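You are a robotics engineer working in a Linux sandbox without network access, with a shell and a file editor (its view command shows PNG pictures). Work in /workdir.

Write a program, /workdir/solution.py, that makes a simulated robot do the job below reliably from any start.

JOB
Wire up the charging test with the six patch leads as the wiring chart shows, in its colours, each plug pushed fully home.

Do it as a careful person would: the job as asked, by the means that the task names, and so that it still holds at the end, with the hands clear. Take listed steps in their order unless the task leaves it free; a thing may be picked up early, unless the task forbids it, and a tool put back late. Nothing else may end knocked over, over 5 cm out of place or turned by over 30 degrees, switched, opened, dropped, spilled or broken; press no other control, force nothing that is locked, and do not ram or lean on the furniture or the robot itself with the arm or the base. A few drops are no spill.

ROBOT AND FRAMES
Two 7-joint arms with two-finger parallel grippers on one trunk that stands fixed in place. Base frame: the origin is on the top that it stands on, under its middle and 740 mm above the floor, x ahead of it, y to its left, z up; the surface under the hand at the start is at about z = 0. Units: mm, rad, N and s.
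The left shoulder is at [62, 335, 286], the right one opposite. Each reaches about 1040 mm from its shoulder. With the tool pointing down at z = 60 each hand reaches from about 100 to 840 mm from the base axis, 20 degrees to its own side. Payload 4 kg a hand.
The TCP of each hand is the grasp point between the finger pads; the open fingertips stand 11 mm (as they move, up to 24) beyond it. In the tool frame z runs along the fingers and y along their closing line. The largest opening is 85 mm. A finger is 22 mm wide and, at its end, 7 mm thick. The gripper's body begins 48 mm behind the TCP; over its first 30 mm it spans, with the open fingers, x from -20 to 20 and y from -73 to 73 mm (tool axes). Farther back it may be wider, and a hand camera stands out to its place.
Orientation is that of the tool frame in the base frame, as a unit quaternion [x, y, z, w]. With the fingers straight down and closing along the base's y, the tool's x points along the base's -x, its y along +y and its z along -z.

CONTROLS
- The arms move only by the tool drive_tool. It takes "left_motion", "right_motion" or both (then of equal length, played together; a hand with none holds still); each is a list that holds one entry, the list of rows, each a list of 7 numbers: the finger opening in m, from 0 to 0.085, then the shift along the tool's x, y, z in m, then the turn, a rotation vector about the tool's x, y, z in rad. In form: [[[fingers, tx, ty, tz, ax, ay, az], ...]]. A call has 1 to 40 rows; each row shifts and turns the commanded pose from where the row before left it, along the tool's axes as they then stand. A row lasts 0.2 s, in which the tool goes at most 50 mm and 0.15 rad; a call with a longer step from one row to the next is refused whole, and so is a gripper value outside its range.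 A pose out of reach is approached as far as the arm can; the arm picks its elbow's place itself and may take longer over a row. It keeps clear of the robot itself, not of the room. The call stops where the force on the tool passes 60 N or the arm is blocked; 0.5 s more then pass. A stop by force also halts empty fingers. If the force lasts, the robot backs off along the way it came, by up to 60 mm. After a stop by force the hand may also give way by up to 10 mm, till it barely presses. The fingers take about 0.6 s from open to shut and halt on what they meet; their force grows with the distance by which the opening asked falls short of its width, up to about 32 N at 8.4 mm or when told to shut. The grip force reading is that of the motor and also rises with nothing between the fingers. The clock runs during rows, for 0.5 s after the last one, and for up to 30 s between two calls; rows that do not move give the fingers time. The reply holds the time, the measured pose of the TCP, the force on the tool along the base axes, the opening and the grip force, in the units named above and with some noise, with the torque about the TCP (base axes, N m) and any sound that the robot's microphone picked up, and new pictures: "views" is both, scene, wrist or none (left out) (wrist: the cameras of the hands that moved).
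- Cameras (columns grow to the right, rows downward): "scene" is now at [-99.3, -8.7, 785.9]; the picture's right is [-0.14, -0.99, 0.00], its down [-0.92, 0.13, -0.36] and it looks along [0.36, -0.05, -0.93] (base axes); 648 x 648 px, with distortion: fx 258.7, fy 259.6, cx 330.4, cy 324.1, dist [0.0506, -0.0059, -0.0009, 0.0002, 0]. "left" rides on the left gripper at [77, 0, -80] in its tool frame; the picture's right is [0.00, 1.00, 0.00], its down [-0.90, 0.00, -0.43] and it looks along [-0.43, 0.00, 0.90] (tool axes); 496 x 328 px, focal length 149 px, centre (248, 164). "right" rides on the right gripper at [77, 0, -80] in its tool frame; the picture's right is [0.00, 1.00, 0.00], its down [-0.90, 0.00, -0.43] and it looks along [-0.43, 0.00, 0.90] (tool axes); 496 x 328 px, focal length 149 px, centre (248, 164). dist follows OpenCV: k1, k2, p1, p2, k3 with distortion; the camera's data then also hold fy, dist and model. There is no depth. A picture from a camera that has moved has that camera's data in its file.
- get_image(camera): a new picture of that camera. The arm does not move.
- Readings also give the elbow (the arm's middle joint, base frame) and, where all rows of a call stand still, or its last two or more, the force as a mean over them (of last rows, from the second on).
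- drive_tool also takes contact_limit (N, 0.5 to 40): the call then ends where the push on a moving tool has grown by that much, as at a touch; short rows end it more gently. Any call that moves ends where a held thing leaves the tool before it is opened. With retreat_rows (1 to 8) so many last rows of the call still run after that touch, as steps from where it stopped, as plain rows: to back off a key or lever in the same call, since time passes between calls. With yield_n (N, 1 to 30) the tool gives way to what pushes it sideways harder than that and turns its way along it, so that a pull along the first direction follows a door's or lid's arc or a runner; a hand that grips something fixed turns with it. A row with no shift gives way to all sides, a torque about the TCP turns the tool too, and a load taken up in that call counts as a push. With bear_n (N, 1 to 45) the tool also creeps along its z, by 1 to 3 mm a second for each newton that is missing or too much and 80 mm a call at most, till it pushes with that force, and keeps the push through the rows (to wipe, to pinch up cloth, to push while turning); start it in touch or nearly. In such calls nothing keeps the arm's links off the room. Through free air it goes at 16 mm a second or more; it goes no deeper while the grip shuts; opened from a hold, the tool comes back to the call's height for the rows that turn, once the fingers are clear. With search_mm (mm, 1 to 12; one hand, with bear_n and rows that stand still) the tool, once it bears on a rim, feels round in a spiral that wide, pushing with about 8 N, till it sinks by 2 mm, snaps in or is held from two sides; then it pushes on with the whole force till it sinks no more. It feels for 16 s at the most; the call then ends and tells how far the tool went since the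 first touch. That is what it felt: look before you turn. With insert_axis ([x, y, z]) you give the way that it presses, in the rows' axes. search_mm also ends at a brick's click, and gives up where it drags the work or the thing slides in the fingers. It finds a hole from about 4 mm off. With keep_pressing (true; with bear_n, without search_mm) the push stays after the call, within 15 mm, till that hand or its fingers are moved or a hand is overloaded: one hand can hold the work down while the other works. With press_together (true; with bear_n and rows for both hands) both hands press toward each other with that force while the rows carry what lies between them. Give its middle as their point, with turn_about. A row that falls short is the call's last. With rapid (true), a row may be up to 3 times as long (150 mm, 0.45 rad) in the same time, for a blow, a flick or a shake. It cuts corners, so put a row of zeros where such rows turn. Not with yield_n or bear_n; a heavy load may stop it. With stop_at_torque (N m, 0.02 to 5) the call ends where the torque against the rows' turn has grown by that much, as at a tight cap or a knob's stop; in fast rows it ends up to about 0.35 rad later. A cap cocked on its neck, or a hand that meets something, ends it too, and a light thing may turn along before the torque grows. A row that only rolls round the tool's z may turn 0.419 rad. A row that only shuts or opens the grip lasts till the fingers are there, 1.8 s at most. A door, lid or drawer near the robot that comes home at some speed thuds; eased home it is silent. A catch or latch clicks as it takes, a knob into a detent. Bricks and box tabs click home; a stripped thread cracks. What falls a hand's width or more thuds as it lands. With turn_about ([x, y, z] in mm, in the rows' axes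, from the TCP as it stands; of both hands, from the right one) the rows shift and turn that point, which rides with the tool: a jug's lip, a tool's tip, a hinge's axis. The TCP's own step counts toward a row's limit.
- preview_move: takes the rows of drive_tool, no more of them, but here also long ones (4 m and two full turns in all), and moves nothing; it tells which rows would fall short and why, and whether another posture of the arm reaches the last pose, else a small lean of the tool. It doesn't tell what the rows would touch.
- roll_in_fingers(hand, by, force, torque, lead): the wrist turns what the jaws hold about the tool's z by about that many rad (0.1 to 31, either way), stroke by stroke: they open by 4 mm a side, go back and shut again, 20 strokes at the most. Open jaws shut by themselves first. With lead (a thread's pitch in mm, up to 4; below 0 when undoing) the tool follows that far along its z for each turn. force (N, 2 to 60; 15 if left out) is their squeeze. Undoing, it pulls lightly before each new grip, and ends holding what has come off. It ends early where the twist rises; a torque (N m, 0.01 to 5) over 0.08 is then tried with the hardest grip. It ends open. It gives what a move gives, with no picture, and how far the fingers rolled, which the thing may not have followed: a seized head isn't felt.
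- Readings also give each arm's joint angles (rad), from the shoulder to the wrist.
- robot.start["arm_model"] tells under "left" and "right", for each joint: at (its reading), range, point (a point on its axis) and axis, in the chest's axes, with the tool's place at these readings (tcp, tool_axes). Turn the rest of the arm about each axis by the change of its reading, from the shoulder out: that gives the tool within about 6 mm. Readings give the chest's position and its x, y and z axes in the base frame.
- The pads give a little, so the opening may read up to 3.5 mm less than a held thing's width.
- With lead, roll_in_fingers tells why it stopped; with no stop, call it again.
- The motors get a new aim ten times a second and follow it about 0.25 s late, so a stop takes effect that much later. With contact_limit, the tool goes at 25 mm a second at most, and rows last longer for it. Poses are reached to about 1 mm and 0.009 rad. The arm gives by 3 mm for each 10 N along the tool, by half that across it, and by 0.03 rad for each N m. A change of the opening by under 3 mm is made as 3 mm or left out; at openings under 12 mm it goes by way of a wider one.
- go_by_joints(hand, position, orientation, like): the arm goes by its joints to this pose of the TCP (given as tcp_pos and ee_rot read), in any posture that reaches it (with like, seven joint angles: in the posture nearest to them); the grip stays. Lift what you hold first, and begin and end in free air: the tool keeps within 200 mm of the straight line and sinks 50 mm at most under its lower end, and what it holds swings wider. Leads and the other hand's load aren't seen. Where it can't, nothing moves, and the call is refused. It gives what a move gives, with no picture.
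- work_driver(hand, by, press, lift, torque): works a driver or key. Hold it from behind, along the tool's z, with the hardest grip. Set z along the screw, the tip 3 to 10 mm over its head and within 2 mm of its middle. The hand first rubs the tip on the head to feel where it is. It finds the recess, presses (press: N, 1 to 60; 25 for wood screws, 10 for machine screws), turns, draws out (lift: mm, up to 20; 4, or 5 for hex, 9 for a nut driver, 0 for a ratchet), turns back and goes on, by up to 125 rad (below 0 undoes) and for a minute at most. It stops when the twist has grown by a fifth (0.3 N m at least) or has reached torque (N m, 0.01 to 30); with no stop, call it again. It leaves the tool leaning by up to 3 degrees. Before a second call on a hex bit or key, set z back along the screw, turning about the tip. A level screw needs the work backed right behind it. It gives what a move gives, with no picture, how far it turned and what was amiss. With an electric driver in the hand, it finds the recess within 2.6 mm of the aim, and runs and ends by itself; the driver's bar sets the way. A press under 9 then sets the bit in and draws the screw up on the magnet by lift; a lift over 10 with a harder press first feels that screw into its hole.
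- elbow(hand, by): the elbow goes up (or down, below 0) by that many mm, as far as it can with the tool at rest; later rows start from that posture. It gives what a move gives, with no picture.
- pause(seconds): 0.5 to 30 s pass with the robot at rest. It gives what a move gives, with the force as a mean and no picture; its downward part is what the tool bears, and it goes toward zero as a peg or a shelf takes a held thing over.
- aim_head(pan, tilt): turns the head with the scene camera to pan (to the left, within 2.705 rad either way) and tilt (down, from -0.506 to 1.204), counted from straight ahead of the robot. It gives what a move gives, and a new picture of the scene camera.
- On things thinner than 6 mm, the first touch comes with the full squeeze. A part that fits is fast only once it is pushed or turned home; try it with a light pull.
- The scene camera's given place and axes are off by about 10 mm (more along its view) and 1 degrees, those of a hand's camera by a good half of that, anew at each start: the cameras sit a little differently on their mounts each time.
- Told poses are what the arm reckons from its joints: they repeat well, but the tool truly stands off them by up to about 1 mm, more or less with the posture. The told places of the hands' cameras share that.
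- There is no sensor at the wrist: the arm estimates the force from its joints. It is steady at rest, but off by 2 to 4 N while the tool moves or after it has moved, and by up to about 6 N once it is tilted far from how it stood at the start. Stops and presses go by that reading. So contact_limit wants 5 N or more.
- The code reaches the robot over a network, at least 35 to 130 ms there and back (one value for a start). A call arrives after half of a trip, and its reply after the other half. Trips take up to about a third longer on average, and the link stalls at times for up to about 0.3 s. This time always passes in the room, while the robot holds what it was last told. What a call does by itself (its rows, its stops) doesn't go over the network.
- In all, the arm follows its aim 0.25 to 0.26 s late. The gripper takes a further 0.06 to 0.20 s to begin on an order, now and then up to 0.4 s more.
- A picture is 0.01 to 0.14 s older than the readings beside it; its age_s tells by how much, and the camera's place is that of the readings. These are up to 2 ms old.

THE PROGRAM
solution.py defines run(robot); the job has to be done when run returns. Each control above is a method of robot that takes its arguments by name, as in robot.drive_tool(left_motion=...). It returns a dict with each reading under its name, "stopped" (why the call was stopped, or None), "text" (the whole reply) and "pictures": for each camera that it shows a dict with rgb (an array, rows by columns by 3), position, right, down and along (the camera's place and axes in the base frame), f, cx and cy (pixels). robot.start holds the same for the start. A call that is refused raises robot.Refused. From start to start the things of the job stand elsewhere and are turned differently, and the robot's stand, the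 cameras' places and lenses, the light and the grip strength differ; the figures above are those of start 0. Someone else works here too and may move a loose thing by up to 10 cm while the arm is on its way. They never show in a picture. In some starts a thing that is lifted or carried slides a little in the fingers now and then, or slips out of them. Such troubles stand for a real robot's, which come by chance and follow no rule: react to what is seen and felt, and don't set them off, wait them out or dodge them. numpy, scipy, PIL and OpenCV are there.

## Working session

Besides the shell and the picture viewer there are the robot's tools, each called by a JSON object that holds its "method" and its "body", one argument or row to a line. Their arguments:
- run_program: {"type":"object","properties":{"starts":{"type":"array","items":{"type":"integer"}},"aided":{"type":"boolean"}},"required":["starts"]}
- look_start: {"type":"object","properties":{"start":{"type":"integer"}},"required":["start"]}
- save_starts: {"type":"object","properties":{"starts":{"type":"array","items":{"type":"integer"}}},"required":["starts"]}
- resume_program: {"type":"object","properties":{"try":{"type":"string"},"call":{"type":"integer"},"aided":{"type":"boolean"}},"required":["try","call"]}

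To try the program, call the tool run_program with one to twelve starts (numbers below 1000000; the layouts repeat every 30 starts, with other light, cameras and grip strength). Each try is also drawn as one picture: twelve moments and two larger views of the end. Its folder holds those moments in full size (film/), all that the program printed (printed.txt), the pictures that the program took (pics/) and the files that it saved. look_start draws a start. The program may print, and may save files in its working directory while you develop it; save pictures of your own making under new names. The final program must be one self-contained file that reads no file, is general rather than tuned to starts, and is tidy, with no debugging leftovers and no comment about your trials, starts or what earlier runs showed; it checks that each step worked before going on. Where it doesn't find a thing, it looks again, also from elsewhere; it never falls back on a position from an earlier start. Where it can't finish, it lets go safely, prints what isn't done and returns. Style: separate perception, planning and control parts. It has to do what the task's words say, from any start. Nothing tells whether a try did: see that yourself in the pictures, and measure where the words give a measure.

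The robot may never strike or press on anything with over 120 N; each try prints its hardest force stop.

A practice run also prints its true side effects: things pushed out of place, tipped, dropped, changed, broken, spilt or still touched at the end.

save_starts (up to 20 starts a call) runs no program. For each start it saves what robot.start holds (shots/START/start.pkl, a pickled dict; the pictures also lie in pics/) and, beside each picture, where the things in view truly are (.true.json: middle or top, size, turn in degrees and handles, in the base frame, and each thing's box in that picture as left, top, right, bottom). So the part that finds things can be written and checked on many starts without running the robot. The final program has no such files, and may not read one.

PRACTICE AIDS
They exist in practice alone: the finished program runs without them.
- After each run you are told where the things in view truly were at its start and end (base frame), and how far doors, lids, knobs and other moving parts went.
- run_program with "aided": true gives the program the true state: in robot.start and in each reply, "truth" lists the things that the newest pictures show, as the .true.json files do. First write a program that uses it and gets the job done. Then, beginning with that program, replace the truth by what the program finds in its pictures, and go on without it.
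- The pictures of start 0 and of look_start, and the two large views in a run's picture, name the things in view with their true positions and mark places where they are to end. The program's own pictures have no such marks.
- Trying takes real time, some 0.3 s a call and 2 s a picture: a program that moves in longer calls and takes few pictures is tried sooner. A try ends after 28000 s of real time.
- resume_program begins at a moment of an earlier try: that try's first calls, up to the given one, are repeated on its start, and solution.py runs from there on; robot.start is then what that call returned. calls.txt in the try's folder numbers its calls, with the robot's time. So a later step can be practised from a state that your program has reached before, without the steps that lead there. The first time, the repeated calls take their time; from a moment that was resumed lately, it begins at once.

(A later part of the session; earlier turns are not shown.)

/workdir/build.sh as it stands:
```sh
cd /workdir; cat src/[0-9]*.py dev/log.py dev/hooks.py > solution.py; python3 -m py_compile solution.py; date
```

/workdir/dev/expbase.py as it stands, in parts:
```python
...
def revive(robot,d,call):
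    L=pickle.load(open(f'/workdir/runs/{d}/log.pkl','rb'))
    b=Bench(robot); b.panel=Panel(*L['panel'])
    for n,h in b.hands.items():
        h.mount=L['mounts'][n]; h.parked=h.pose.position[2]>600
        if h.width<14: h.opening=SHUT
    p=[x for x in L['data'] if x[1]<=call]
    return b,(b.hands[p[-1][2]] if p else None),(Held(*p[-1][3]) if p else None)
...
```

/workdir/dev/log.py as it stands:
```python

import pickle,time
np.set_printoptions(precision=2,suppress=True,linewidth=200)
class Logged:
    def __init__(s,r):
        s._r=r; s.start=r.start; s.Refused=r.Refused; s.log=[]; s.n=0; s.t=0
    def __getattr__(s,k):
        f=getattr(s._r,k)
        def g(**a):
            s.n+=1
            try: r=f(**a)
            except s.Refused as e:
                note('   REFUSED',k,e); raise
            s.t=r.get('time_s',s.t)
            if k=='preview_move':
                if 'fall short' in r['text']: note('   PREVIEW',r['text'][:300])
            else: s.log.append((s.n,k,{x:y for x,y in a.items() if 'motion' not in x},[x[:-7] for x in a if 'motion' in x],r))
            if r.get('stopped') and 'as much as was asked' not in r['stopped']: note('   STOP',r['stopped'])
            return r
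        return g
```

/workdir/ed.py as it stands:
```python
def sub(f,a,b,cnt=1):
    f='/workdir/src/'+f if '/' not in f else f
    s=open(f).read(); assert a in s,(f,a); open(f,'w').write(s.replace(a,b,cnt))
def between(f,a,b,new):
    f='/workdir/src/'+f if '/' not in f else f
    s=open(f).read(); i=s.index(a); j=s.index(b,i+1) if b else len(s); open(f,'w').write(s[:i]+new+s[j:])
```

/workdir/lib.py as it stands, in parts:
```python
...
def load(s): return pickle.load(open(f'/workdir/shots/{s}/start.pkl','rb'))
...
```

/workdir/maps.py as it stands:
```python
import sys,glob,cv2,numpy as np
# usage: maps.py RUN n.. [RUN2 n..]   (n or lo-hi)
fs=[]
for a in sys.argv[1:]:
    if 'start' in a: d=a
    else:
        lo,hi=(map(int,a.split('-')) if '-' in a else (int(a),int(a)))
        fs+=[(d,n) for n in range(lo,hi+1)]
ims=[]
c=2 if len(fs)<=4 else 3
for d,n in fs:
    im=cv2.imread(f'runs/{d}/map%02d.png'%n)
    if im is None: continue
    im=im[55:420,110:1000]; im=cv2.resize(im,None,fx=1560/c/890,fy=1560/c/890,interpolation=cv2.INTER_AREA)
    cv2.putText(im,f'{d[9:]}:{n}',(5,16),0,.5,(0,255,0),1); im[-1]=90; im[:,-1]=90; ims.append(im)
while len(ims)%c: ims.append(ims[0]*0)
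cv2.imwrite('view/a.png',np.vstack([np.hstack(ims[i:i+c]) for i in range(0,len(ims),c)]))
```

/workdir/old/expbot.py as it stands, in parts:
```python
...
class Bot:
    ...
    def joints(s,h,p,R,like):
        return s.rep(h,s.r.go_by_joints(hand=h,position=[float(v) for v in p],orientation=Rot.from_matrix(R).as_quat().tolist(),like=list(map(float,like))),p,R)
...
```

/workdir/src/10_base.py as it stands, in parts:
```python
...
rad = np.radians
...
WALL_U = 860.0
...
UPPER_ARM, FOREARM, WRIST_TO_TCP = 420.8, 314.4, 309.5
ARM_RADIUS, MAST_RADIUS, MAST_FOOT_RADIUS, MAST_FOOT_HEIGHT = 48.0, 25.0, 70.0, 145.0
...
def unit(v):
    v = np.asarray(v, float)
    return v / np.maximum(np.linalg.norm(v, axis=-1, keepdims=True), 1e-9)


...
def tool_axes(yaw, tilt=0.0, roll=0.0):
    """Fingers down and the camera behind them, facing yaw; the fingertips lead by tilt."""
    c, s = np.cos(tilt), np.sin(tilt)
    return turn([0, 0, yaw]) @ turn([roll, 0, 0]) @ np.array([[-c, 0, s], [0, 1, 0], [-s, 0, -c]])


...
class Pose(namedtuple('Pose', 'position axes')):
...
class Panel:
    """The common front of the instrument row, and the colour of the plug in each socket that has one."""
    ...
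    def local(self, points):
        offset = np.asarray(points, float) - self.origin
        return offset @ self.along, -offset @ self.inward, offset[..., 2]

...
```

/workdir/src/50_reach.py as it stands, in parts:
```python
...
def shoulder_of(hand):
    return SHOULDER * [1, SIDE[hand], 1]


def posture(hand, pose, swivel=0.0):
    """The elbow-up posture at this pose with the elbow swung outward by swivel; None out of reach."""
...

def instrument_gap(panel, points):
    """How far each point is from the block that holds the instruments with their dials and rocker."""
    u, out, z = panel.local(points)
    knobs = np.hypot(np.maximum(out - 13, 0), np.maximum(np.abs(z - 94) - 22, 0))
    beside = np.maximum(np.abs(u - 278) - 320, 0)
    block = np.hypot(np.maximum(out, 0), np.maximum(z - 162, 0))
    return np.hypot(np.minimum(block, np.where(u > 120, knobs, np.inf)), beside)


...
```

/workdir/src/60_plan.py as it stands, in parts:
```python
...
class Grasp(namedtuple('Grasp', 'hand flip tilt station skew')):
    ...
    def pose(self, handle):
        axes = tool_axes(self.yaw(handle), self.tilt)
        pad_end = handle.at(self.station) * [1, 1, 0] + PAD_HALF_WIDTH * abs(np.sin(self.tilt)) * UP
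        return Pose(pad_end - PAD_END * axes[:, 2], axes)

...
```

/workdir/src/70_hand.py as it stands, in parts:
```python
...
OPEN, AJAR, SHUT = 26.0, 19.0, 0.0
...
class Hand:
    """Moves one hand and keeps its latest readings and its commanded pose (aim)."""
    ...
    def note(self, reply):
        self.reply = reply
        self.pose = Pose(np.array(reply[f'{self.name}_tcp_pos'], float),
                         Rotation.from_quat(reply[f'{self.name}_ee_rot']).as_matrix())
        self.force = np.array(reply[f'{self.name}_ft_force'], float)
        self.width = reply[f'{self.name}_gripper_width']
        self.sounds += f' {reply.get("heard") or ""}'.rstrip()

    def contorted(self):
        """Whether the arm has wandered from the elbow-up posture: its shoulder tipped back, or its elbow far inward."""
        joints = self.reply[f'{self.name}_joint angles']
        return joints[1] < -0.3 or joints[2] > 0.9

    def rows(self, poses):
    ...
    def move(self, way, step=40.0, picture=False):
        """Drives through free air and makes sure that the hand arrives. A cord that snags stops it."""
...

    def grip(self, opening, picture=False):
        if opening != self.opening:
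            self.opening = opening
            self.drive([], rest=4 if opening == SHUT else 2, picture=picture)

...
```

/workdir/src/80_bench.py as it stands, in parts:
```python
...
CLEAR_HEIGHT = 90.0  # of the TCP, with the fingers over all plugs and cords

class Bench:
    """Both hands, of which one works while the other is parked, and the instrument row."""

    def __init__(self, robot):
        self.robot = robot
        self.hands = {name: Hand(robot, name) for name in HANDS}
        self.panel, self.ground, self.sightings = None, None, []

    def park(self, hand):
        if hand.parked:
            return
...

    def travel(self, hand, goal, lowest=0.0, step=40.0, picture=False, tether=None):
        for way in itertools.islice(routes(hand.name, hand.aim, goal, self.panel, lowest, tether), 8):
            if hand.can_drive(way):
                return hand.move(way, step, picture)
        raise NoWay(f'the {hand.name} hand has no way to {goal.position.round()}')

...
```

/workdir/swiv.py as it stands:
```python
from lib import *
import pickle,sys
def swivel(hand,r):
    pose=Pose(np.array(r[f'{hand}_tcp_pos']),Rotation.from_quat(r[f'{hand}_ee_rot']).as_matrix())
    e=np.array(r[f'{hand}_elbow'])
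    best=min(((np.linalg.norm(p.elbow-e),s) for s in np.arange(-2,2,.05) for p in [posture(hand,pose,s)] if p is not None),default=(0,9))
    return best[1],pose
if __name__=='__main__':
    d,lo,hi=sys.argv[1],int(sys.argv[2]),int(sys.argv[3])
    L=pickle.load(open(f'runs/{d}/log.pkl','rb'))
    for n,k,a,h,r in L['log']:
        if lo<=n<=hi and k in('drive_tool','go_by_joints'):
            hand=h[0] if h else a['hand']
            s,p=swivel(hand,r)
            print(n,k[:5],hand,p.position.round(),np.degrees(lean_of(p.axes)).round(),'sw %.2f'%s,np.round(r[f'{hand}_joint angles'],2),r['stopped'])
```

```bash
cd /workdir && tail -32 runs/024_start18/notes.txt | cut -c1-160; grep short runs/024_start23/notes.txt | tail -14
```

```text
[483 1173]    short switch IN -0.5 0.03
[483 1173]    short switch OUT -0.5 0.04
[485 1176]    short ammeter A -0.5 0.03
[485 1176]    short ammeter COM 0.0 0.02
[487 1178]    short bank + -0.5 0.04
[487 1178]    short bank - -1.5 0.16
[487 1178]    short bank S- 0.0 0.01
[489 1181]    short bank S+ 1.0 0.03
[491 1186]    short voltmeter COM -0.5 0.02
[491 1186]    short voltmeter V 1.0 0.19
[493 1190]    short bank S+ 4.0 0.05
[495 1195]    short voltmeter V 1.0 0.2
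[497 1200]    short bank S+ -0.5 0.02
[503 1224]    short voltmeter V 3.0 0.22
[503 1224] LOOSE {'voltmeter V': np.float64(1.0)}
[511 1247]    boot 6.8
[512 1253]    pushed 33 [580.39  52.77  62.7 ]  6.8
[513 1262]    STOP stopped in row 39 (left hand): the arm was blocked; the commanded pose is now the measured one
[513 1262]    pushed 40 [580.09  50.67  65.5 ]  6.8
[518 1270]    short voltmeter V 6.0 0.32
[520 1272]    short voltmeter V 6.0 0.31
[522 1274]    short voltmeter V 6.5 0.28
[522 1274] LOOSE {'voltmeter V': np.float64(6.0)}
[527 1285]    boot 5.7
[528 1291]    pushed 33 [580.09  56.97  62.9 ]  5.7
[529 1300]    STOP stopped in row 39 (left hand): the arm was blocked; the commanded pose is now the measured one
[529 1300]    pushed 40 [581.59  56.77  63.4 ]  5.9
[534 1309]    short voltmeter V 9.0 0.28
[536 1310]    short voltmeter V 7.5 0.29
[538 1312]    short voltmeter V 6.0 0.24
[538 1312] LOOSE {'voltmeter V': np.float64(7.5)}
[540 1322] END 12
[694 1721]    short charger - -1.0 0.27
[694 1721]    short charger + -1.0 0.02
[696 1723]    short switch IN -1.5 0.03
[696 1723]    short switch OUT -1.5 0.02
[698 1725]    short ammeter A -1.5 0.04
[698 1725]    short ammeter COM -1.5 0.02
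[700 1727]    short bank + -1.5 0.03
[700 1727]    short bank - -2.5 0.09
[700 1727]    short bank S- -1.5 0.01
[702 1731]    short bank S+ 0.0 0.04
[704 1736]    short voltmeter COM -2.0 0.02
[704 1736]    short voltmeter V -1.5 0.03
[706 1740]    short bank S+ -0.5 0.04
```

View /workdir/runs/024_start23/film.png

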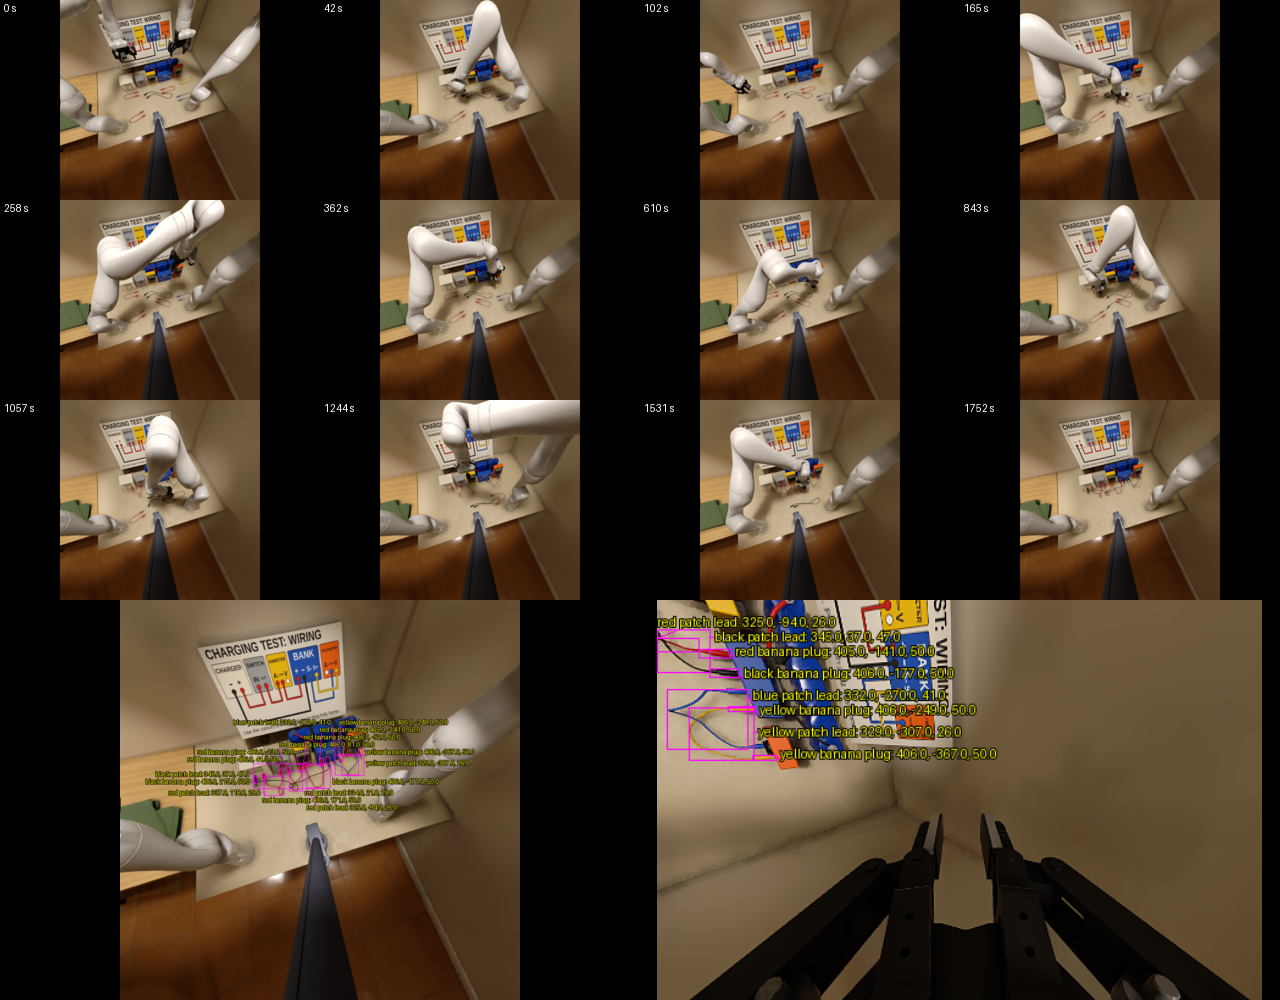

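```bash
cd /workdir && python swiv.py 024_start23 385 412 | cut -c1-150; python - <<'E'
import pickle
for d,ns in (('024_start23',(403,404,405,406)),('024_start16',(326,327,328,329,330,331))):
    L=pickle.load(open(f'/workdir/runs/{d}/log.pkl','rb'))
    for n,k,a,h,r in L['log']:
        if n in ns: print(n,k,h,r['right_elbow'],r['right_ft_force'],r['right_joint angles'],r['left_tcp_pos'],r['left_joint angles'])
E
grep -n REFUSED runs/024_start*/notes.txt | cut -c1-300; cat close.py; python close.py 024_start18 582 20 yellow 491 495 503 518 520 522 534 536 538
```

```text
386 drive right [ 185. -149.  112.] [-80.  15.  -0.] sw -0.10 [1.49 0.32 0.41 2.33 0.04 0.72 0.62] None
388 drive right [ 174. -113.   70.] [-81.  36.  -0.] sw -0.20 [1.61 0.73 0.35 2.01 0.04 1.01 0.43] None
389 drive right [ 174. -112.   42.] [-81.  36.   0.] sw -0.20 [1.59 0.79 0.33 2.01 0.03 0.94 0.43] None
390 drive right [ 174. -112.   28.] [-81.  36.   0.] sw -0.25 [1.6  0.83 0.34 2.01 0.01 0.91 0.44] stopped in row 11 (right hand): the force on the to
391 drive right [ 174. -112.   28.] [-81.  36.   0.] sw -0.25 [1.6  0.83 0.34 2.01 0.01 0.91 0.44] stopped in row 7 (right hand): the force on the too
392 drive right [ 174. -112.   28.] [-81.  36.   0.] sw -0.25 [1.6  0.83 0.34 2.01 0.01 0.91 0.44] None
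393 drive right [ 174. -113.  340.] [-81.  36.  -0.] sw -0.10 [1.66 0.26 0.4  1.65 0.18 1.81 0.48] None
395 drive right [ 218. -196.  340.] [-90.  36.   0.] sw -0.05 [1.51 0.14 0.47 1.8  0.25 1.76 0.52] None
396 drive right [ 220. -196.   81.] [-91.  36.   0.] sw -0.25 [1.42 0.66 0.44 2.18 0.09 0.9  0.5 ] None
397 drive right [ 219. -196.   43.] [-90.  36.   0.] sw -0.25 [1.39 0.76 0.4  2.19 0.06 0.78 0.49] None
398 drive right [ 219. -196.   26.] [-90.  36.   0.] sw -0.25 [1.38 0.81 0.39 2.19 0.05 0.74 0.49] stopped in row 12 (right hand): the force on the to
399 drive right [ 219. -196.   27.] [-90.  36.   0.] sw -0.25 [1.38 0.8  0.39 2.19 0.05 0.74 0.49] None
400 drive right [ 219. -196.   27.] [-90.  36.   0.] sw -0.25 [1.38 0.8  0.39 2.19 0.05 0.74 0.49] None
401 drive right [ 219. -196.   71.] [-90.  36.   0.] sw -0.25 [1.4  0.68 0.41 2.18 0.09 0.87 0.48] None
403 drive right [ 176. -212.  183.] [-90.  15.  -0.] sw 0.00 [1.47 0.01 0.46 2.36 0.15 1.   0.46] None
405 drive right [ 249. -360.  183.] [-40. -10.  -0.] sw 0.90 [ 1.61 -0.7   1.3   2.34  0.56  1.18  1.75] stopped in row 9 (right hand): the arm was bl
406 drive right [ 249. -360.  216.] [-40. -10.  -0.] sw 0.95 [ 1.55 -0.69  1.18  2.27  0.49  1.29  1.78] None
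407 drive right [ 248. -360.  260.] [-40. -10.  -0.] sw 0.95 [ 1.48 -0.68  1.05  2.16  0.42  1.43  1.8 ] None
408 go_by right [ 480. -330.  715.] [-90.  -0.  45.] sw 0.05 [-1.88  0.04 -1.9   0.77  0.03  1.6   1.58] None
409 go_by right [300.   0. 274.] [-20.  -0.  -0.] sw 0.25 [ 0.52  0.33 -0.56  1.63  0.18  1.24  1.67] None
411 drive right [ 294. -410.  143.] [-20. -15.  -0.] sw 0.25 [-0.79  0.38 -0.57  2.13  0.2   0.96  2.87] None
403 drive_tool ['right'] [67.0, -324.0, 706.9] [-0.5, 0.8, 0.6] [1.473, 0.009, 0.459, 2.358, 0.148, 1.004, 0.459] [479.8, 330.5, 714.4] [-1.829, 0.052, -1.897, 0.784, 0.08, 1.587, 1.56]
405 drive_tool ['right'] [82.0, -593.9, 612.9] [0.7, 1.2, 0.9] [1.614, -0.695, 1.297, 2.339, 0.562, 1.178, 1.752] [480.1, 330.4, 714.6] [-1.829, 0.049, -1.887, 0.78, 0.072, 1.588, 1.564]
406 drive_tool ['right'] [64.0, -591.8, 615.1] [-0.6, -0.2, -1.3] [1.548, -0.686, 1.18, 2.269, 0.492, 1.286, 1.778] [480.1, 330.4, 714.6] [-1.829, 0.049, -1.887, 0.78, 0.07, 1.588, 1.564]
326 drive_tool ['left'] [43.0, -337.9, 705.9] [1.3, -0.1, 0.6] [-1.852, 0.044, -1.904, 0.778, 0.068, 1.588, 1.566] [365.8, 461.0, 159.6] [-0.522, 0.272, -0.14, 2.087, 0.052, 0.784, 2.45]
327 drive_tool ['left'] [43.0, -337.9, 705.9] [1.3, -0.1, 0.6] [-1.852, 0.042, -1.904, 0.778, 0.068, 1.588, 1.566] [366.1, 460.6, 259.6] [-0.539, 0.119, -0.148, 1.897, 0.019, 1.124, 2.484]
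329 drive_tool ['left'] [43.0, -337.9, 705.9] [1.4, -0.1, 0.6] [-1.852, 0.044, -1.904, 0.778, 0.07, 1.588, 1.566] [366.2, 460.6, 260.0] [-0.539, 0.119, -0.148, 1.894, 0.021, 1.127, 2.484]
331 drive_tool ['left'] [43.0, -337.9, 705.9] [1.4, -0.1, 0.6] [-1.852, 0.044, -1.904, 0.778, 0.068, 1.588, 1.566] [326.4, 109.7, 160.0] [0.246, 0.349, -0.564, 2.037, 0.255, 0.822, 1.143]
runs/024_start16/notes.txt:57:[328 798]    REFUSED go_by_joints it found no way there; nothing moved
from lib import *
# close.py RUN u out colour lo-hi ...
run=sys.argv[1];ims=[]
D=pickle.load(open(f'runs/{run}/log.pkl','rb'));panel=Panel(*D['panel'])
c=panel.at(float(sys.argv[2]),float(sys.argv[3]),6);colour=sys.argv[4]
for x in sys.argv[5:]:
  lo,hi=map(int,x.split('-'))
  for n,k,a,h,r in D['log']:
    if not lo<=n<=hi: continue
    for name,p in r.get('pictures',{}).items():
        if name not in HANDS or f'{name}_tcp_pos' not in r: continue
        v=View(p,D['mounts'][name]);pose=Pose(np.array(r[f'{name}_tcp_pos']),Rotation.from_quat(r[f'{name}_ee_rot']).as_matrix())
        g=ground_round(v,pose,panel,c)
        if g.sharpness[90,90]<0.3: continue
        raw=v.sample(grid(g.corner,Y_STEP,X_STEP,180,180),smoothing=cv2.INTER_CUBIC)[::-1,::-1]
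        ps=find_plugs(g,colour)
        im=draw_ground(g,(),ps)
        ims.append(label(cv2.resize(np.vstack([raw[20:160],im[20:160]]),None,fx=1.4,fy=1.4,interpolation=cv2.INTER_CUBIC),'%d %.2f'%(n,g.sharpness[90,90])))
        print(n,[(np.round(panel.local(q.centre)[:2]).tolist(),round(np.degrees(q.yaw)),round(float(q.score),2)) for q in ps])
sheet(ims[:12],6,'/workdir/view/b.png')Traceback (most recent call last):
  File "/workdir/close.py", line 7, in <module>
    lo,hi=map(int,x.split('-'))
    ^^^^^
ValueError: not enough values to unpack (expected 2, got 1)
```

View /workdir/view/b.png

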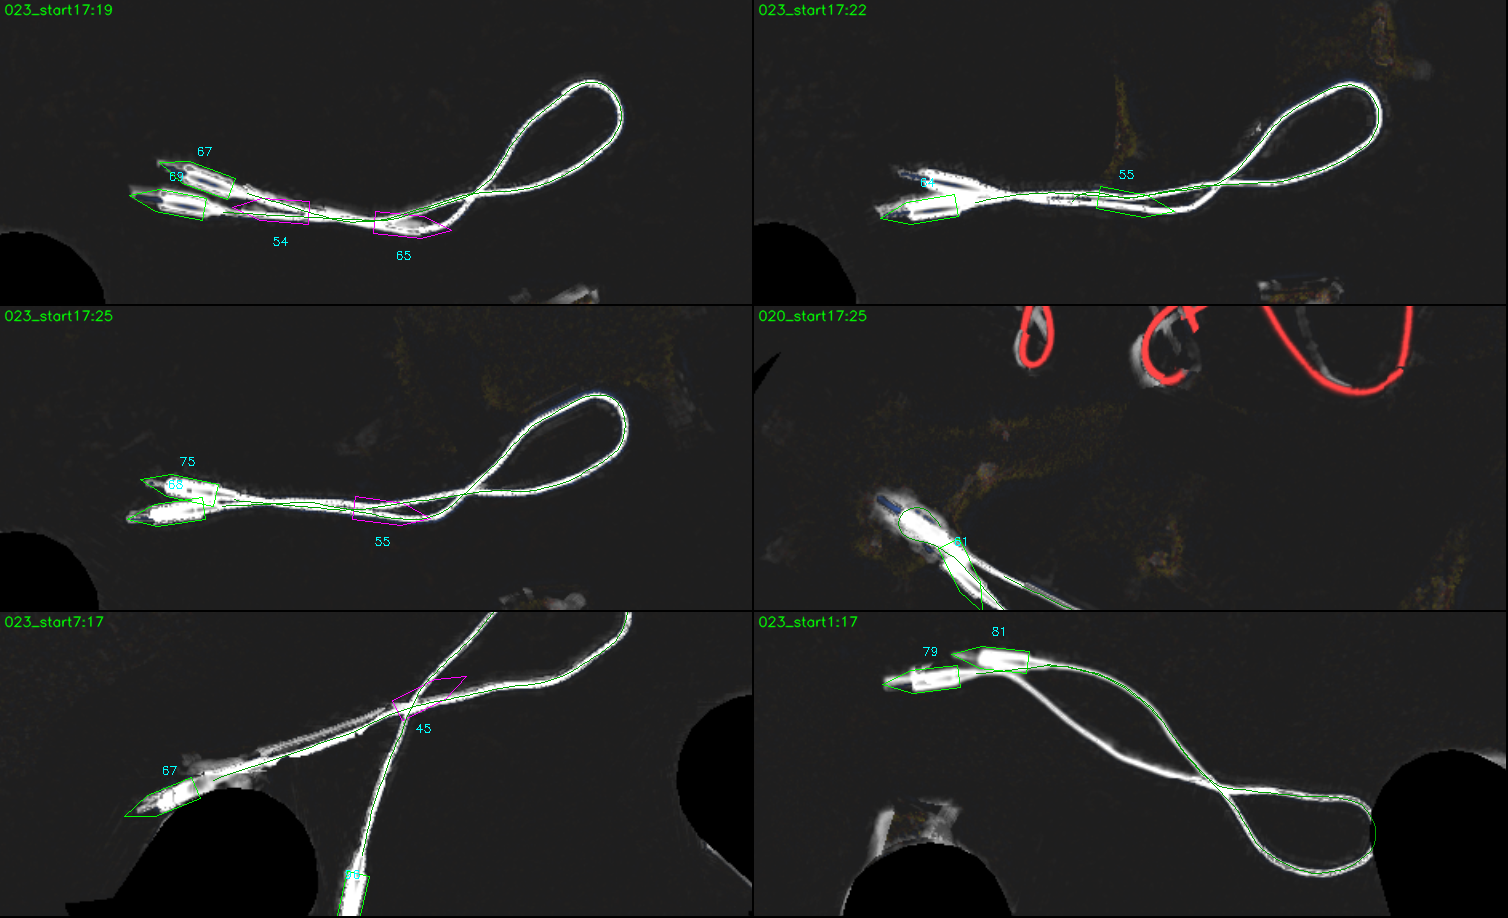

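```bash
cd /workdir && cat > elb.py <<'E'
from lib import *
for d in sorted(sum([glob.glob(f'runs/{x}_start*') for x in sys.argv[1:]],[])):
    L=pickle.load(open(d+'/log.pkl','rb')); p=Panel(*L['panel'])
    rs=[(n,r) for n,k,a,h,r in L['log'] if 'right_elbow' in r]
    gap=np.array([WALL_U-p.local(r['right_elbow'])[0] for n,r in rs]); q=np.array([r['right_joint angles'] for n,r in rs])
    act=np.array([r['right_tcp_pos'][2]<600 for n,r in rs]); act[:3]=0
    i=gap.argmin(); print(d[5:],p.values[:2].round(),'min gap %.0f at %d'%(gap[i],rs[i][0]),q[i].round(2),'n(q2<.15)',(q[act,1]<.15).sum(),'of',act.sum())
E
python elb.py 020 023 024; python close.py 024_start18 582 20 yellow 491-495 503-503 518-522 534-538
```

```text
020_start12 [418. 215.] min gap 150 at 1 [-0.82  0.55 -1.43  1.58  0.55  1.49  2.51] n(q2<.15) 14 of 140
020_start17 [418. 315.] min gap 159 at 899 [-0.31  0.4  -0.87  2.08  0.4   0.85  1.3 ] n(q2<.15) 11 of 451
020_start2 [418. 215.] min gap 89 at 1 [ 2.09 -0.7   1.36  1.69  0.68  1.61  2.39] n(q2<.15) 5 of 202
020_start26 [418. 215.] min gap 104 at 260 [-0.98  0.64 -0.84  2.06  0.7   0.75  2.33] n(q2<.15) 4 of 187
020_start27 [418. 215.] min gap 156 at 1 [-0.77  0.56 -1.41  1.53  0.56  1.52  2.49] n(q2<.15) 6 of 154
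020_start29 [368. 165.] min gap 264 at 213 [-1.35  0.25 -0.55  2.17  0.19  0.77  1.72] n(q2<.15) 5 of 140
020_start4 [418. 215.] min gap 134 at 526 [ 1.78 -0.48  1.98  2.27  0.39  0.95  2.38] n(q2<.15) 7 of 154
020_start6 [418. 215.] min gap 272 at 507 [-0.36  0.26 -0.07  2.25  0.03  0.64  1.32] n(q2<.15) 5 of 123
023_start1 [418. 215.] min gap 147 at 109 [-0.78  0.59 -0.67  2.23  0.3   0.66  2.17] n(q2<.15) 11 of 257
023_start10 [418. 215.] min gap 241 at 382 [-0.31  0.56  0.12  2.47 -0.19  0.32  0.2 ] n(q2<.15) 5 of 184
023_start11 [418. 215.] min gap 99 at 1 [ 2.13 -0.69  1.44  1.72  0.68  1.53  2.39] n(q2<.15) 3 of 138
023_start12 [418. 215.] min gap 150 at 1 [-0.82  0.55 -1.43  1.58  0.55  1.49  2.51] n(q2<.15) 7 of 156
023_start17 [418. 315.] min gap 142 at 729 [-0.26  0.65 -1.2   2.1   0.53  1.1   2.31] n(q2<.15) 9 of 286
023_start4 [418. 215.] min gap 192 at 1 [-0.72  0.44 -1.53  1.51  0.44  1.6   2.35] n(q2<.15) 2 of 110
023_start5 [418. 215.] min gap 147 at 1 [-0.82  0.56 -1.47  1.52  0.56  1.56  2.5 ] n(q2<.15) 3 of 129
023_start7 [418. 165.] min gap 266 at 311 [-1.01  0.28 -0.22  2.09  0.08  0.78  3.  ] n(q2<.15) 2 of 88
023_start8 [416. 215.] min gap 109 at 1 [ 1.91 -0.57  1.12  1.8   0.51  1.61  2.31] n(q2<.15) 3 of 86
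023_start9 [417. 315.] min gap 211 at 770 [-1.84  0.03 -1.86  0.77  0.04  1.6   1.58] n(q2<.15) 1 of 187
024_start13 [418. 214.] min gap 108 at 1 [-0.86  0.69 -1.58  1.65  0.69  1.52  2.37] n(q2<.15) 1 of 115
024_start14 [418. 215.] min gap 286 at 486 [-0.22  0.26  0.09  2.26 -0.04  0.63  1.4 ] n(q2<.15) 4 of 118
024_start15 [419. 215.] min gap 137 at 1 [ 1.94 -0.5   1.16  1.62  0.45  1.72  2.38] n(q2<.15) 3 of 150
024_start16 [418. 265.] min gap 159 at 1 [-0.46  0.56 -1.16  1.43  0.51  1.48  2.46] n(q2<.15) 9 of 239
024_start18 [418. 215.] min gap 142 at 1 [ 1.98 -0.49  1.2   1.64  0.46  1.68  2.37] n(q2<.15) 4 of 167
024_start19 [418. 215.] min gap 137 at 1 [ 2.08 -0.53  1.27  1.74  0.51  1.57  2.29] n(q2<.15) 8 of 150
024_start20 [418. 215.] min gap 123 at 1 [ 1.92 -0.53  1.12  1.7   0.48  1.68  2.34] n(q2<.15) 4 of 211
024_start21 [417. 216.] min gap 117 at 1 [ 1.99 -0.56  1.2   1.8   0.52  1.56  2.29] n(q2<.15) 6 of 143
024_start22 [417. 215.] min gap 158 at 1 [-0.75  0.56 -1.4   1.53  0.55  1.51  2.49] n(q2<.15) 2 of 103
024_start23 [419. 215.] min gap 50 at 405 [ 1.61 -0.7   1.3   2.34  0.56  1.18  1.75] n(q2<.15) 12 of 246
024_start24 [418. 215.] min gap 197 at 517 [-0.93  0.35 -0.39  2.3  -0.26  0.54  1.84] n(q2<.15) 2 of 121
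024_start25 [418. 215.] min gap 113 at 1 [ 1.95 -0.57  1.16  1.81  0.52  1.58  2.3 ] n(q2<.15) 4 of 86
491 [([587.0, 15.0], 2, 0.91)]
495 [([590.0, 14.0], 0, 0.9)]
503 [([586.0, 14.0], 0, 0.94)]
518 [([586.0, 15.0], -2, 0.8)]
520 [([594.0, 13.0], 0, 0.75)]
522 [([590.0, 11.0], 0, 0.8)]
534 [([585.0, 15.0], 0, 0.86)]
536 [([593.0, 16.0], 0, 0.79)]
538 [([590.0, 15.0], 0, 0.88)]
```

View /workdir/view/b.png

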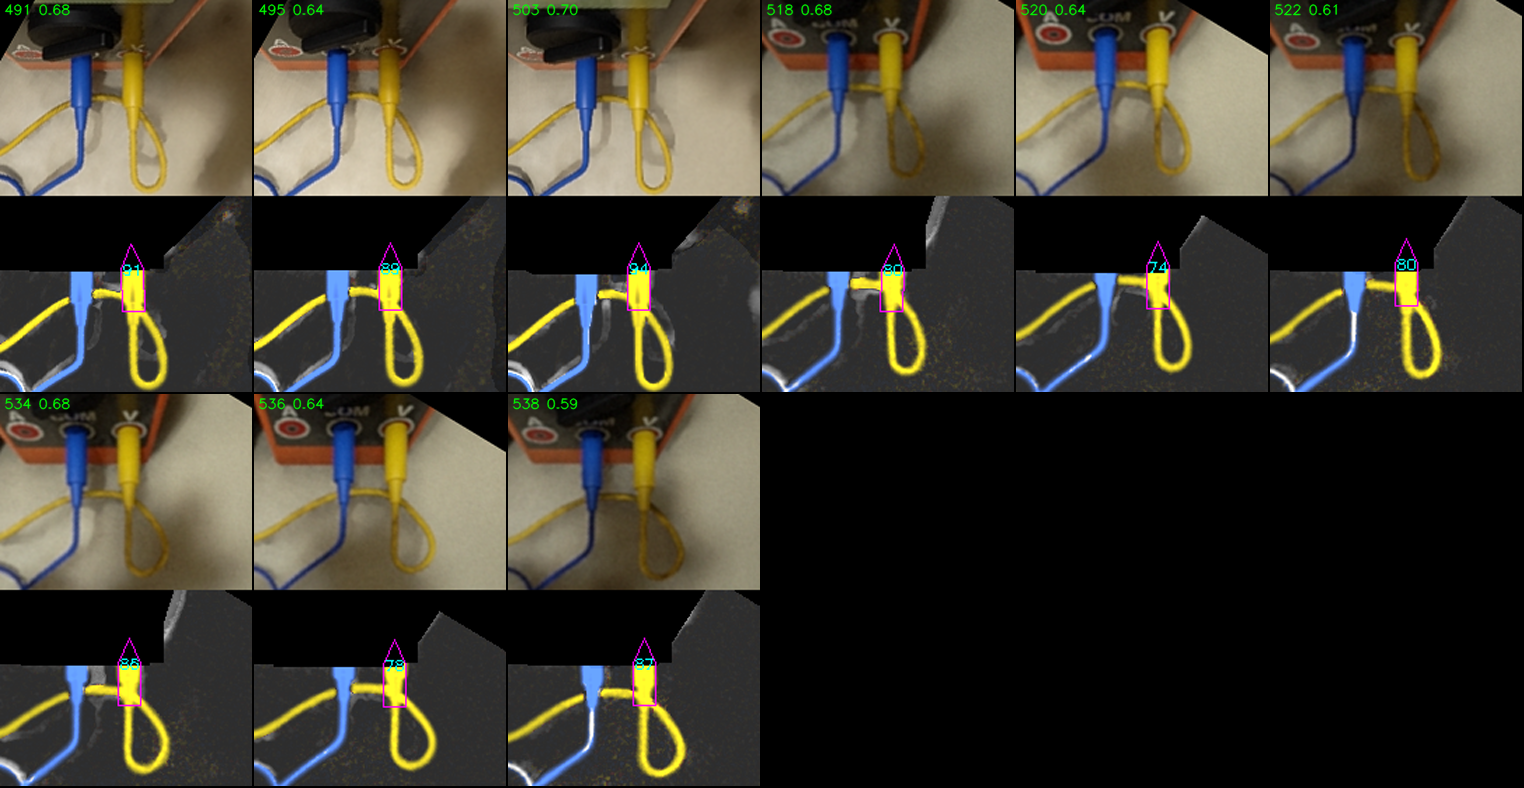

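```bash
cd /workdir && cat exp.sh dev/expbase.py; ls dev; cat dev/e2.py; cat short.py
```

```text
cd /workdir; cat src/[0-9]*.py dev/log.py dev/expbase.py dev/$1.py > solution.py; python3 -m py_compile solution.py
def note(*a): print(*[round(float(x),2) if isinstance(x,(float,np.floating)) else x for x in a])
def revive(robot,d,call):
    L=pickle.load(open(f'/workdir/runs/{d}/log.pkl','rb'))
    b=Bench(robot); b.panel=Panel(*L['panel'])
    for n,h in b.hands.items():
        h.mount=L['mounts'][n]; h.parked=h.pose.position[2]>600
        if h.width<14: h.opening=SHUT
    p=[x for x in L['data'] if x[1]<=call]
    return b,(b.hands[p[-1][2]] if p else None),(Held(*p[-1][3]) if p else None)
def state(ins,tag):
    h=ins.hand
    note(tag,'tip',*ins.tip(),'aim-pose',h.aim.position-h.pose.position,'rot',np.degrees(h.pose.axes@turn_between(h.pose.axes,h.aim.axes)),'F',h.force,np.array(h.reply[h.name+'_wrist_torque']),[w for w in('snap','pop') if w in h.reply['text']],(h.reply['stopped'] or '')[:30])
e1.py
e2.py
expbase.py
hooks.py
log.py
survey.py
def run(robot):
    b,h,held=revive(robot,'020_start4',113)
    ins=Insertion(h,b.panel,'switch OUT',held)
    def show(tag):
        d,o=ins.tip(); print(tag,'%.2f'%d,o,h.force,h.width,h.reply.get('heard') or '',(h.reply['stopped'] or '')[:20])
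    def go(by,tag):
        h.drive([h.aim.shifted(by*b.panel.inward)],step=3,rest=2); show(tag)
    ins.push(18); show('18')
    h.grip(AJAR); show('open')
    h.drive([h.aim.shifted(-28.5*b.panel.inward), h.aim.shifted(-28.5*b.panel.inward+8*h.aim.axes[:,2])],step=8); show('back')
    h.grip(SHUT,picture=True); show('shut')
    for i in range(30):
        go(1.2,'in')
        if -h.force[0]>40: break
    h.picture()
    go(-8,'rel')
    leave_plug(h); h.picture()
from lib import *
import sys
run=sys.argv[1]; socks=[s.replace('_',' ') for s in sys.argv[3:]]; n0=int(sys.argv[2])
D=pickle.load(open(f'runs/{run}/log.pkl','rb'));panel=Panel(*D['panel'])
for c,a,b in CHART: panel.plugged[a]=c;panel.plugged[b]=c
import builtins
last=[None]
def note(*a): last[0]=a
import lib; lib.note=note
ims=[]
for n,k,a,h,r in D['log']:
    if n<n0: continue
    for name,p in r.get('pictures',{}).items():
        if name not in HANDS or f'{name}_tcp_pos' not in r: continue
        v=View(p,D['mounts'][name]);pose=Pose(np.array(r[f'{name}_tcp_pos']),Rotation.from_quat(r[f'{name}_ee_rot']).as_matrix())
        u,o,z=panel.local(v.position)
        if abs(u-SOCKETS[socks[0]])<130 and o<130 and z>120:
            out=[]
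            for s in socks:
                shortfall(v,pose,panel,s); out.append('%s %.1f (%.2f)'%last[0][1:])
            print(n,name,'cam %.0f %.0f %.0f'%(u,o,z),out)
            pts=grid(panel.at(SOCKETS[socks[0]]-50,-15,50),panel.along/3,-panel.inward/3,330,240)
            im=np.ascontiguousarray(v.sample(pts,smoothing=cv2.INTER_CUBIC))
            for o in (0,30,42): cv2.line(im,(0,(o+15)*3),(329,(o+15)*3),(0,255,0),1)
            ims.append(label(im,n))
sheet(ims[:12],4,'/workdir/view/b.png')
```

```bash
cd /workdir && python - <<'E'
from ed import *
sub('50_reach.py','''def instrument_gap(''','''def upper_arm_lean(hand, pose):
    """How far the upper arm leans from the vertical toward the wrist in the elbow-up posture."""
    found, shoulder = posture(hand, pose), shoulder_of(hand)
    return np.arcsin((found.elbow - shoulder) @ unit((found.wrist - shoulder) * [1, 1, 0]) / UPPER_ARM) if found else np.pi / 2


def instrument_gap(''')
sub('70_hand.py',"""        self.width = reply[f'{self.name}_gripper_width']
""","""        self.width, self.joints = reply[f'{self.name}_gripper_width'], reply[f'{self.name}_joint angles']
        self.elbow = np.array(reply[f'{self.name}_elbow'], float)
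""")
sub('70_hand.py',"""        joints = self.reply[f'{self.name}_joint angles']
        return joints[1] < -0.3 or joints[2] > 0.9
""","""        return self.joints[1] < -0.3 or self.joints[2] > 0.9
""")
sub('70_hand.py',"""    def grip(self""","""    def raise_elbow(self):
        with contextlib.suppress(self.robot.Refused):
            self.note(self.robot.elbow(hand=self.name, by=100))

    def grip(self""")
sub('80_bench.py',"""                return hand.move(way, step, picture)
""","""                return self.follow(hand, way, step, picture)
""")
sub('80_bench.py',"""    def travel(self""","""    def follow(self, hand, way, step, picture):
        \"\"\"Moves along the way. An upright upper arm lets its elbow wander, so by the wall it goes in short stages.\"\"\"
        def from_wall(point):
            return WALL_U - self.panel.local(point)[0]

        wanders = min(hand.joints[1], *(upper_arm_lean(hand.name, pose) for pose in way)) < 0.3
        stage = 2 if wanders and from_wall(shoulder_of(hand.name)) < UPPER_ARM + ARM_RADIUS else len(way)
        for first in range(0, len(way), stage):
            if stage < len(way) and from_wall(hand.elbow) < ELBOW_ROOM:
                hand.raise_elbow()
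            hand.move(way[first:first + stage], step, picture and first + stage >= len(way))

    def travel(self""")
sub('80_bench.py',"""

class Bench:""","""ELBOW_ROOM = 180.0  # that a wandering elbow is to keep from the wall


class Bench:""")
E
cat > dev/e3.py <<'E'
def run(robot):
    b,h,held=revive(robot,'024_start23',403); h=b.hands['right']; h.opening=OPEN
    mv=Hand.move; re=Hand.raise_elbow
    def show(t): print(t,h.reply['time_s'],h.pose.position.round(),'gap %.0f'%(WALL_U-b.panel.local(h.elbow)[0]),np.round(h.joints,2),np.linalg.norm(h.pose.position-h.aim.position).round(1))
    def m(s,*a): mv(s,*a); show('move')
    def r(s): re(s); show('elbow'); print(h.reply['text'][:150])
    Hand.move=m; Hand.raise_elbow=r
    for p,y,t in (((265,-388,143),-30,-15),((176,-212,183),-90,15),((200,-150,340),-90,20),((300,-420,340),-30,0),((180,-200,340),-90,30),((290,-420,143),-20,-15)):
        try: b.travel(h,Pose(np.array(p,float),tool_axes(rad(y),rad(t))),CLEAR_HEIGHT); print('--',h.contorted())
        except Trouble as e: print(e)
E
bash exp.sh e3
```

```text
(no output)
```

{"method": "resume_program", "body": {
  "try": "024_start23",
  "call": 403
}}

```text
start 23: the program ran to its end; ended at 1061 s after 47 calls; force stops 0; side effects: none; picture: runs/025_start23/film.png
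truly, at the start (base frame, mm): red patch lead middle [95.0, 208.0, 3.0]; red banana plug middle [97.0, 117.0, 6.0], turned 33.0 degrees; red banana plug middle [140.0, 129.0, 6.0], turned -179.0 degrees; red patch lead middle [348.0, 230.0, 3.0]; red banana plug middle [326.0, 142.0, 6.0], turned 17.0 degrees; red banana plug middle [370.0, 142.0, 6.0], turned 165.0 degrees; red patch lead middle [302.0, -219.0, 3.0]; red banana plug middle [276.0, -131.0, 6.0], turned 159.0 degrees; red banana plug middle [320.0, -129.0, 6.0], turned 154.0 degrees; black patch lead middle [268.0, -98.0, 2.0]; black banana plug middle [274.0, 44.0, 6.0], turned 30.0 degrees; black banana plug middle [314.0, 61.0, 6.0], turned 28.0 degrees; yellow patch lead middle [348.0, -451.0, 3.0]; yellow banana plug middle [329.0, -362.0, 6.0], turned 155.0 degrees; yellow banana plug middle [373.0, -364.0, 6.0], turned 33.0 degrees; blue patch lead middle [171.0, -356.0, 3.0]
truly, at the end (base frame, mm): red patch lead middle [95.0, 208.0, 3.0]; red banana plug middle [97.0, 117.0, 6.0], turned 33.0 degrees; red banana plug middle [140.0, 129.0, 6.0], turned -179.0 degrees; red patch lead middle [337.0, 118.0, 29.0]; red banana plug middle [406.0, 171.0, 50.0], turned -95.0 degrees; red banana plug middle [406.0, 81.0, 50.0], turned 90.0 degrees; red patch lead middle [208.0, -299.0, 5.0]; red banana plug middle [166.0, -225.0, 6.0], turned -5.0 degrees; red banana plug middle [222.0, -203.0, 8.0], turned -127.0 degrees; black patch lead middle [207.0, -97.0, 3.0]; black banana plug middle [267.0, 33.0, 6.0], turned 24.0 degrees; black banana plug middle [181.0, 52.0, 6.0], turned -125.0 degrees; yellow patch lead middle [329.0, -307.0, 26.0]; yellow banana plug middle [406.0, -249.0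, 50.0], turned -89.0 degrees; yellow banana plug middle [406.0, -367.0, 50.0], turned 84.0 degrees; blue patch lead middle [332.0, -270.0, 41.0]
] gap 548 [ 2.27  0.76  2.    2.37 -0.45  1.22  1.62] 0.3
-- True
move 1034.3 [ 176. -212.  262.] gap 519 [ 2.39  0.73  2.22  2.19 -0.3   1.46  1.59] 0.4
move 1036.0 [ 176. -212.  340.] gap 498 [ 2.45  0.68  2.35  1.98 -0.2   1.68  1.58] 0.4
move 1037.0 [ 200. -150.  340.] gap 546 [ 2.24  0.73  2.05  1.81 -0.29  1.74  1.46] 0.2
-- True
move 1038.1 [ 223. -211.  339.] gap 476 [ 2.44  0.57  2.26  1.95 -0.17  1.55  1.7 ] 1.1
move 1039.0 [ 245. -271.  339.] gap 427 [ 2.6   0.46  2.56  2.02 -0.08  1.43  2.05] 0.8
move 1040.1 [ 266. -330.  340.] gap 398 [ 2.66  0.36  2.84  2.01 -0.03  1.38  2.47] 0.4
move 1041.1 [ 288. -391.  340.] gap 370 [ 2.68  0.21  3.06  1.93 -0.01  1.38  2.88] 0.8
move 1042.0 [ 301. -418.  341.] gap 357 [2.64 0.13 3.08 1.87 0.   1.4  3.06] 1.5
-- True
move 1043.6 [ 353. -359.  341.] gap 371 [ 2.42  0.15  2.61  1.87 -0.01  1.3   2.58] 0.8
move 1044.6 [ 364. -301.  340.] gap 407 [2.18 0.23 2.16 1.87 0.01 1.27 2.13] 0.4
move 1045.6 [ 325. -251.  340.] gap 476 [ 2.13  0.44  2.01  1.87 -0.05  1.37  1.83] 0.5
move 1047.0 [ 239. -212.  341.] gap 535 [ 2.23  0.67  2.04  1.88 -0.12  1.58  1.6 ] 0.7
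move 1048.2 [ 180. -200.  340.] gap 549 [ 2.3   0.79  2.09  1.89 -0.14  1.73  1.51] 0.3
-- True
move 1049.8 [ 274. -199.  340.] gap 523 [ 2.15  0.6   1.98  1.84 -0.15  1.53  1.67] 0.5
move 1050.7 [ 340. -211.  340.] gap 470 [ 2.03  0.39  1.87  1.8  -0.13  1.4   1.85] 0.4
move 1051.7 [ 376. -239.  340.] gap 390 [ 1.93  0.17  1.77  1.77 -0.05  1.35  2.04] 0.8
move 1052.7 [ 378. -284.  340.] gap 322 [ 1.82 -0.    1.73  1.75 -0.    1.39  2.29] 0.5
move 1053.8 [ 348. -344.  340.] gap 308 [ 1.7  -0.04  1.82  1.75 -0.02  1.5   2.71] 0.2
move 1055.2 [ 290. -420.  341.] gap 272 [ 1.42 -0.11  1.71  1.77  0.09  1.62  3.07] 0.6
move 1056.2 [ 290. -420.  262.] gap 159 [ 1.6  -0.39  1.65  1.96  0.31  1.42  2.72] 0.5
elbow 1057.5 [ 290. -420.  261.] gap 216 [ 1.65 -0.25  1.85  1.96  0.2   1.38  2.91] 0.6
time_s: 1057.5
left_tcp_pos: [479.7, 330.6, 714.3]
left_ee_rot: [-0.652, 0.654, -0.272, 0.27]
left_ft_force: [-0.2, 0.1, -0.9]
left_wrist_torque: [-0.
move 1058.5 [ 289. -420.  183.] gap 137 [ 1.8  -0.47  1.91  2.11  0.41  1.17  2.66] 0.7
elbow 1060.3 [ 290. -421.  182.] gap 224 [ 2.09 -0.28  2.39  2.11  0.2   1.09  2.97] 0.5
time_s: 1060.3
left_tcp_pos: [479.7, 330.6, 714.3]
left_ee_rot: [-0.652, 0.654, -0.272, 0.27]
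left_ft_force: [-0.5, -0.5, -1.2]
left_wrist_torque: [0.
move 1061.2 [ 290. -420.  143.] gap 176 [ 2.07 -0.41  2.31  2.17  0.33  0.98  2.81] 0.2
-- True
```

```bash
cd /workdir && bash build.sh && grep -e '^move' -e '^elbow' -e '^--' -e hand runs/025_start23/printed.txt | head -20
```

```text
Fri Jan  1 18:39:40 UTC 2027
move 1014.7 [ 193. -248.  182.] gap 252 [ 1.4  -0.15  0.53  2.46  0.24  0.94  0.75] 0.0
move 1015.7 [ 211. -283.  184.] gap 179 [ 1.43 -0.34  0.78  2.5   0.36  0.93  1.08] 0.5
elbow 1016.9 [ 212. -283.  184.] gap 203 [ 1.26 -0.29  0.66  2.5   0.3   0.9   1.18] 0.5
move 1017.9 [ 230. -318.  184.] gap 148 [ 1.42 -0.42  1.06  2.45  0.38  0.96  1.57] 0.6
elbow 1019.7 [ 230. -318.  183.] gap 242 [ 0.92 -0.22  0.78  2.45  0.14  0.87  1.95] 0.6
move 1021.0 [ 248. -354.  183.] gap 271 [ 1.19 -0.12  1.38  2.36  0.04  0.94  2.56] 0.6
move 1022.5 [ 265. -388.  183.] gap 183 [ 1.73 -0.34  1.89  2.22  0.26  1.08  2.6 ] 0.3
move 1023.3 [ 265. -388.  143.] gap 150 [ 1.88 -0.44  2.01  2.28  0.37  0.96  2.48] 0.3
-- True
elbow 1025.8 [ 266. -388.  144.] gap 261 [ 2.44 -0.25  2.8   2.26  0.06  0.89  2.94] 0.8
move 1026.8 [ 264. -388.  184.] gap 278 [ 2.29 -0.16  2.66  2.21  0.04  1.05  2.95] 0.8
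move 1027.8 [ 246. -353.  183.] gap 332 [ 2.27  0.02  2.62  2.35 -0.08  0.95  2.81] 0.7
move 1028.8 [ 230. -317.  183.] gap 395 [ 2.29  0.21  2.54  2.46 -0.19  0.91  2.59] 0.4
move 1029.8 [ 211. -282.  183.] gap 456 [ 2.29  0.42  2.38  2.5  -0.29  0.95  2.29] 0.6
move 1030.8 [ 194. -247.  183.] gap 522 [ 2.26  0.64  2.2   2.47 -0.4   1.08  2.  ] 0.5
move 1032.5 [ 176. -212.  183.] gap 548 [ 2.27  0.76  2.    2.37 -0.45  1.22  1.62] 0.3
-- True
move 1034.3 [ 176. -212.  262.] gap 519 [ 2.39  0.73  2.22  2.19 -0.3   1.46  1.59] 0.4
move 1036.0 [ 176. -212.  340.] gap 498 [ 2.45  0.68  2.35  1.98 -0.2   1.68  1.58] 0.4
move 1037.0 [ 200. -150.  340.] gap 546 [ 2.24  0.73  2.05  1.81 -0.29  1.74  1.46] 0.2
```

```bash
cd /workdir && python maps.py 024_start16 7-9 17 20-24 024_start23 9 12-17 23-24
```

```text
(no output)
```

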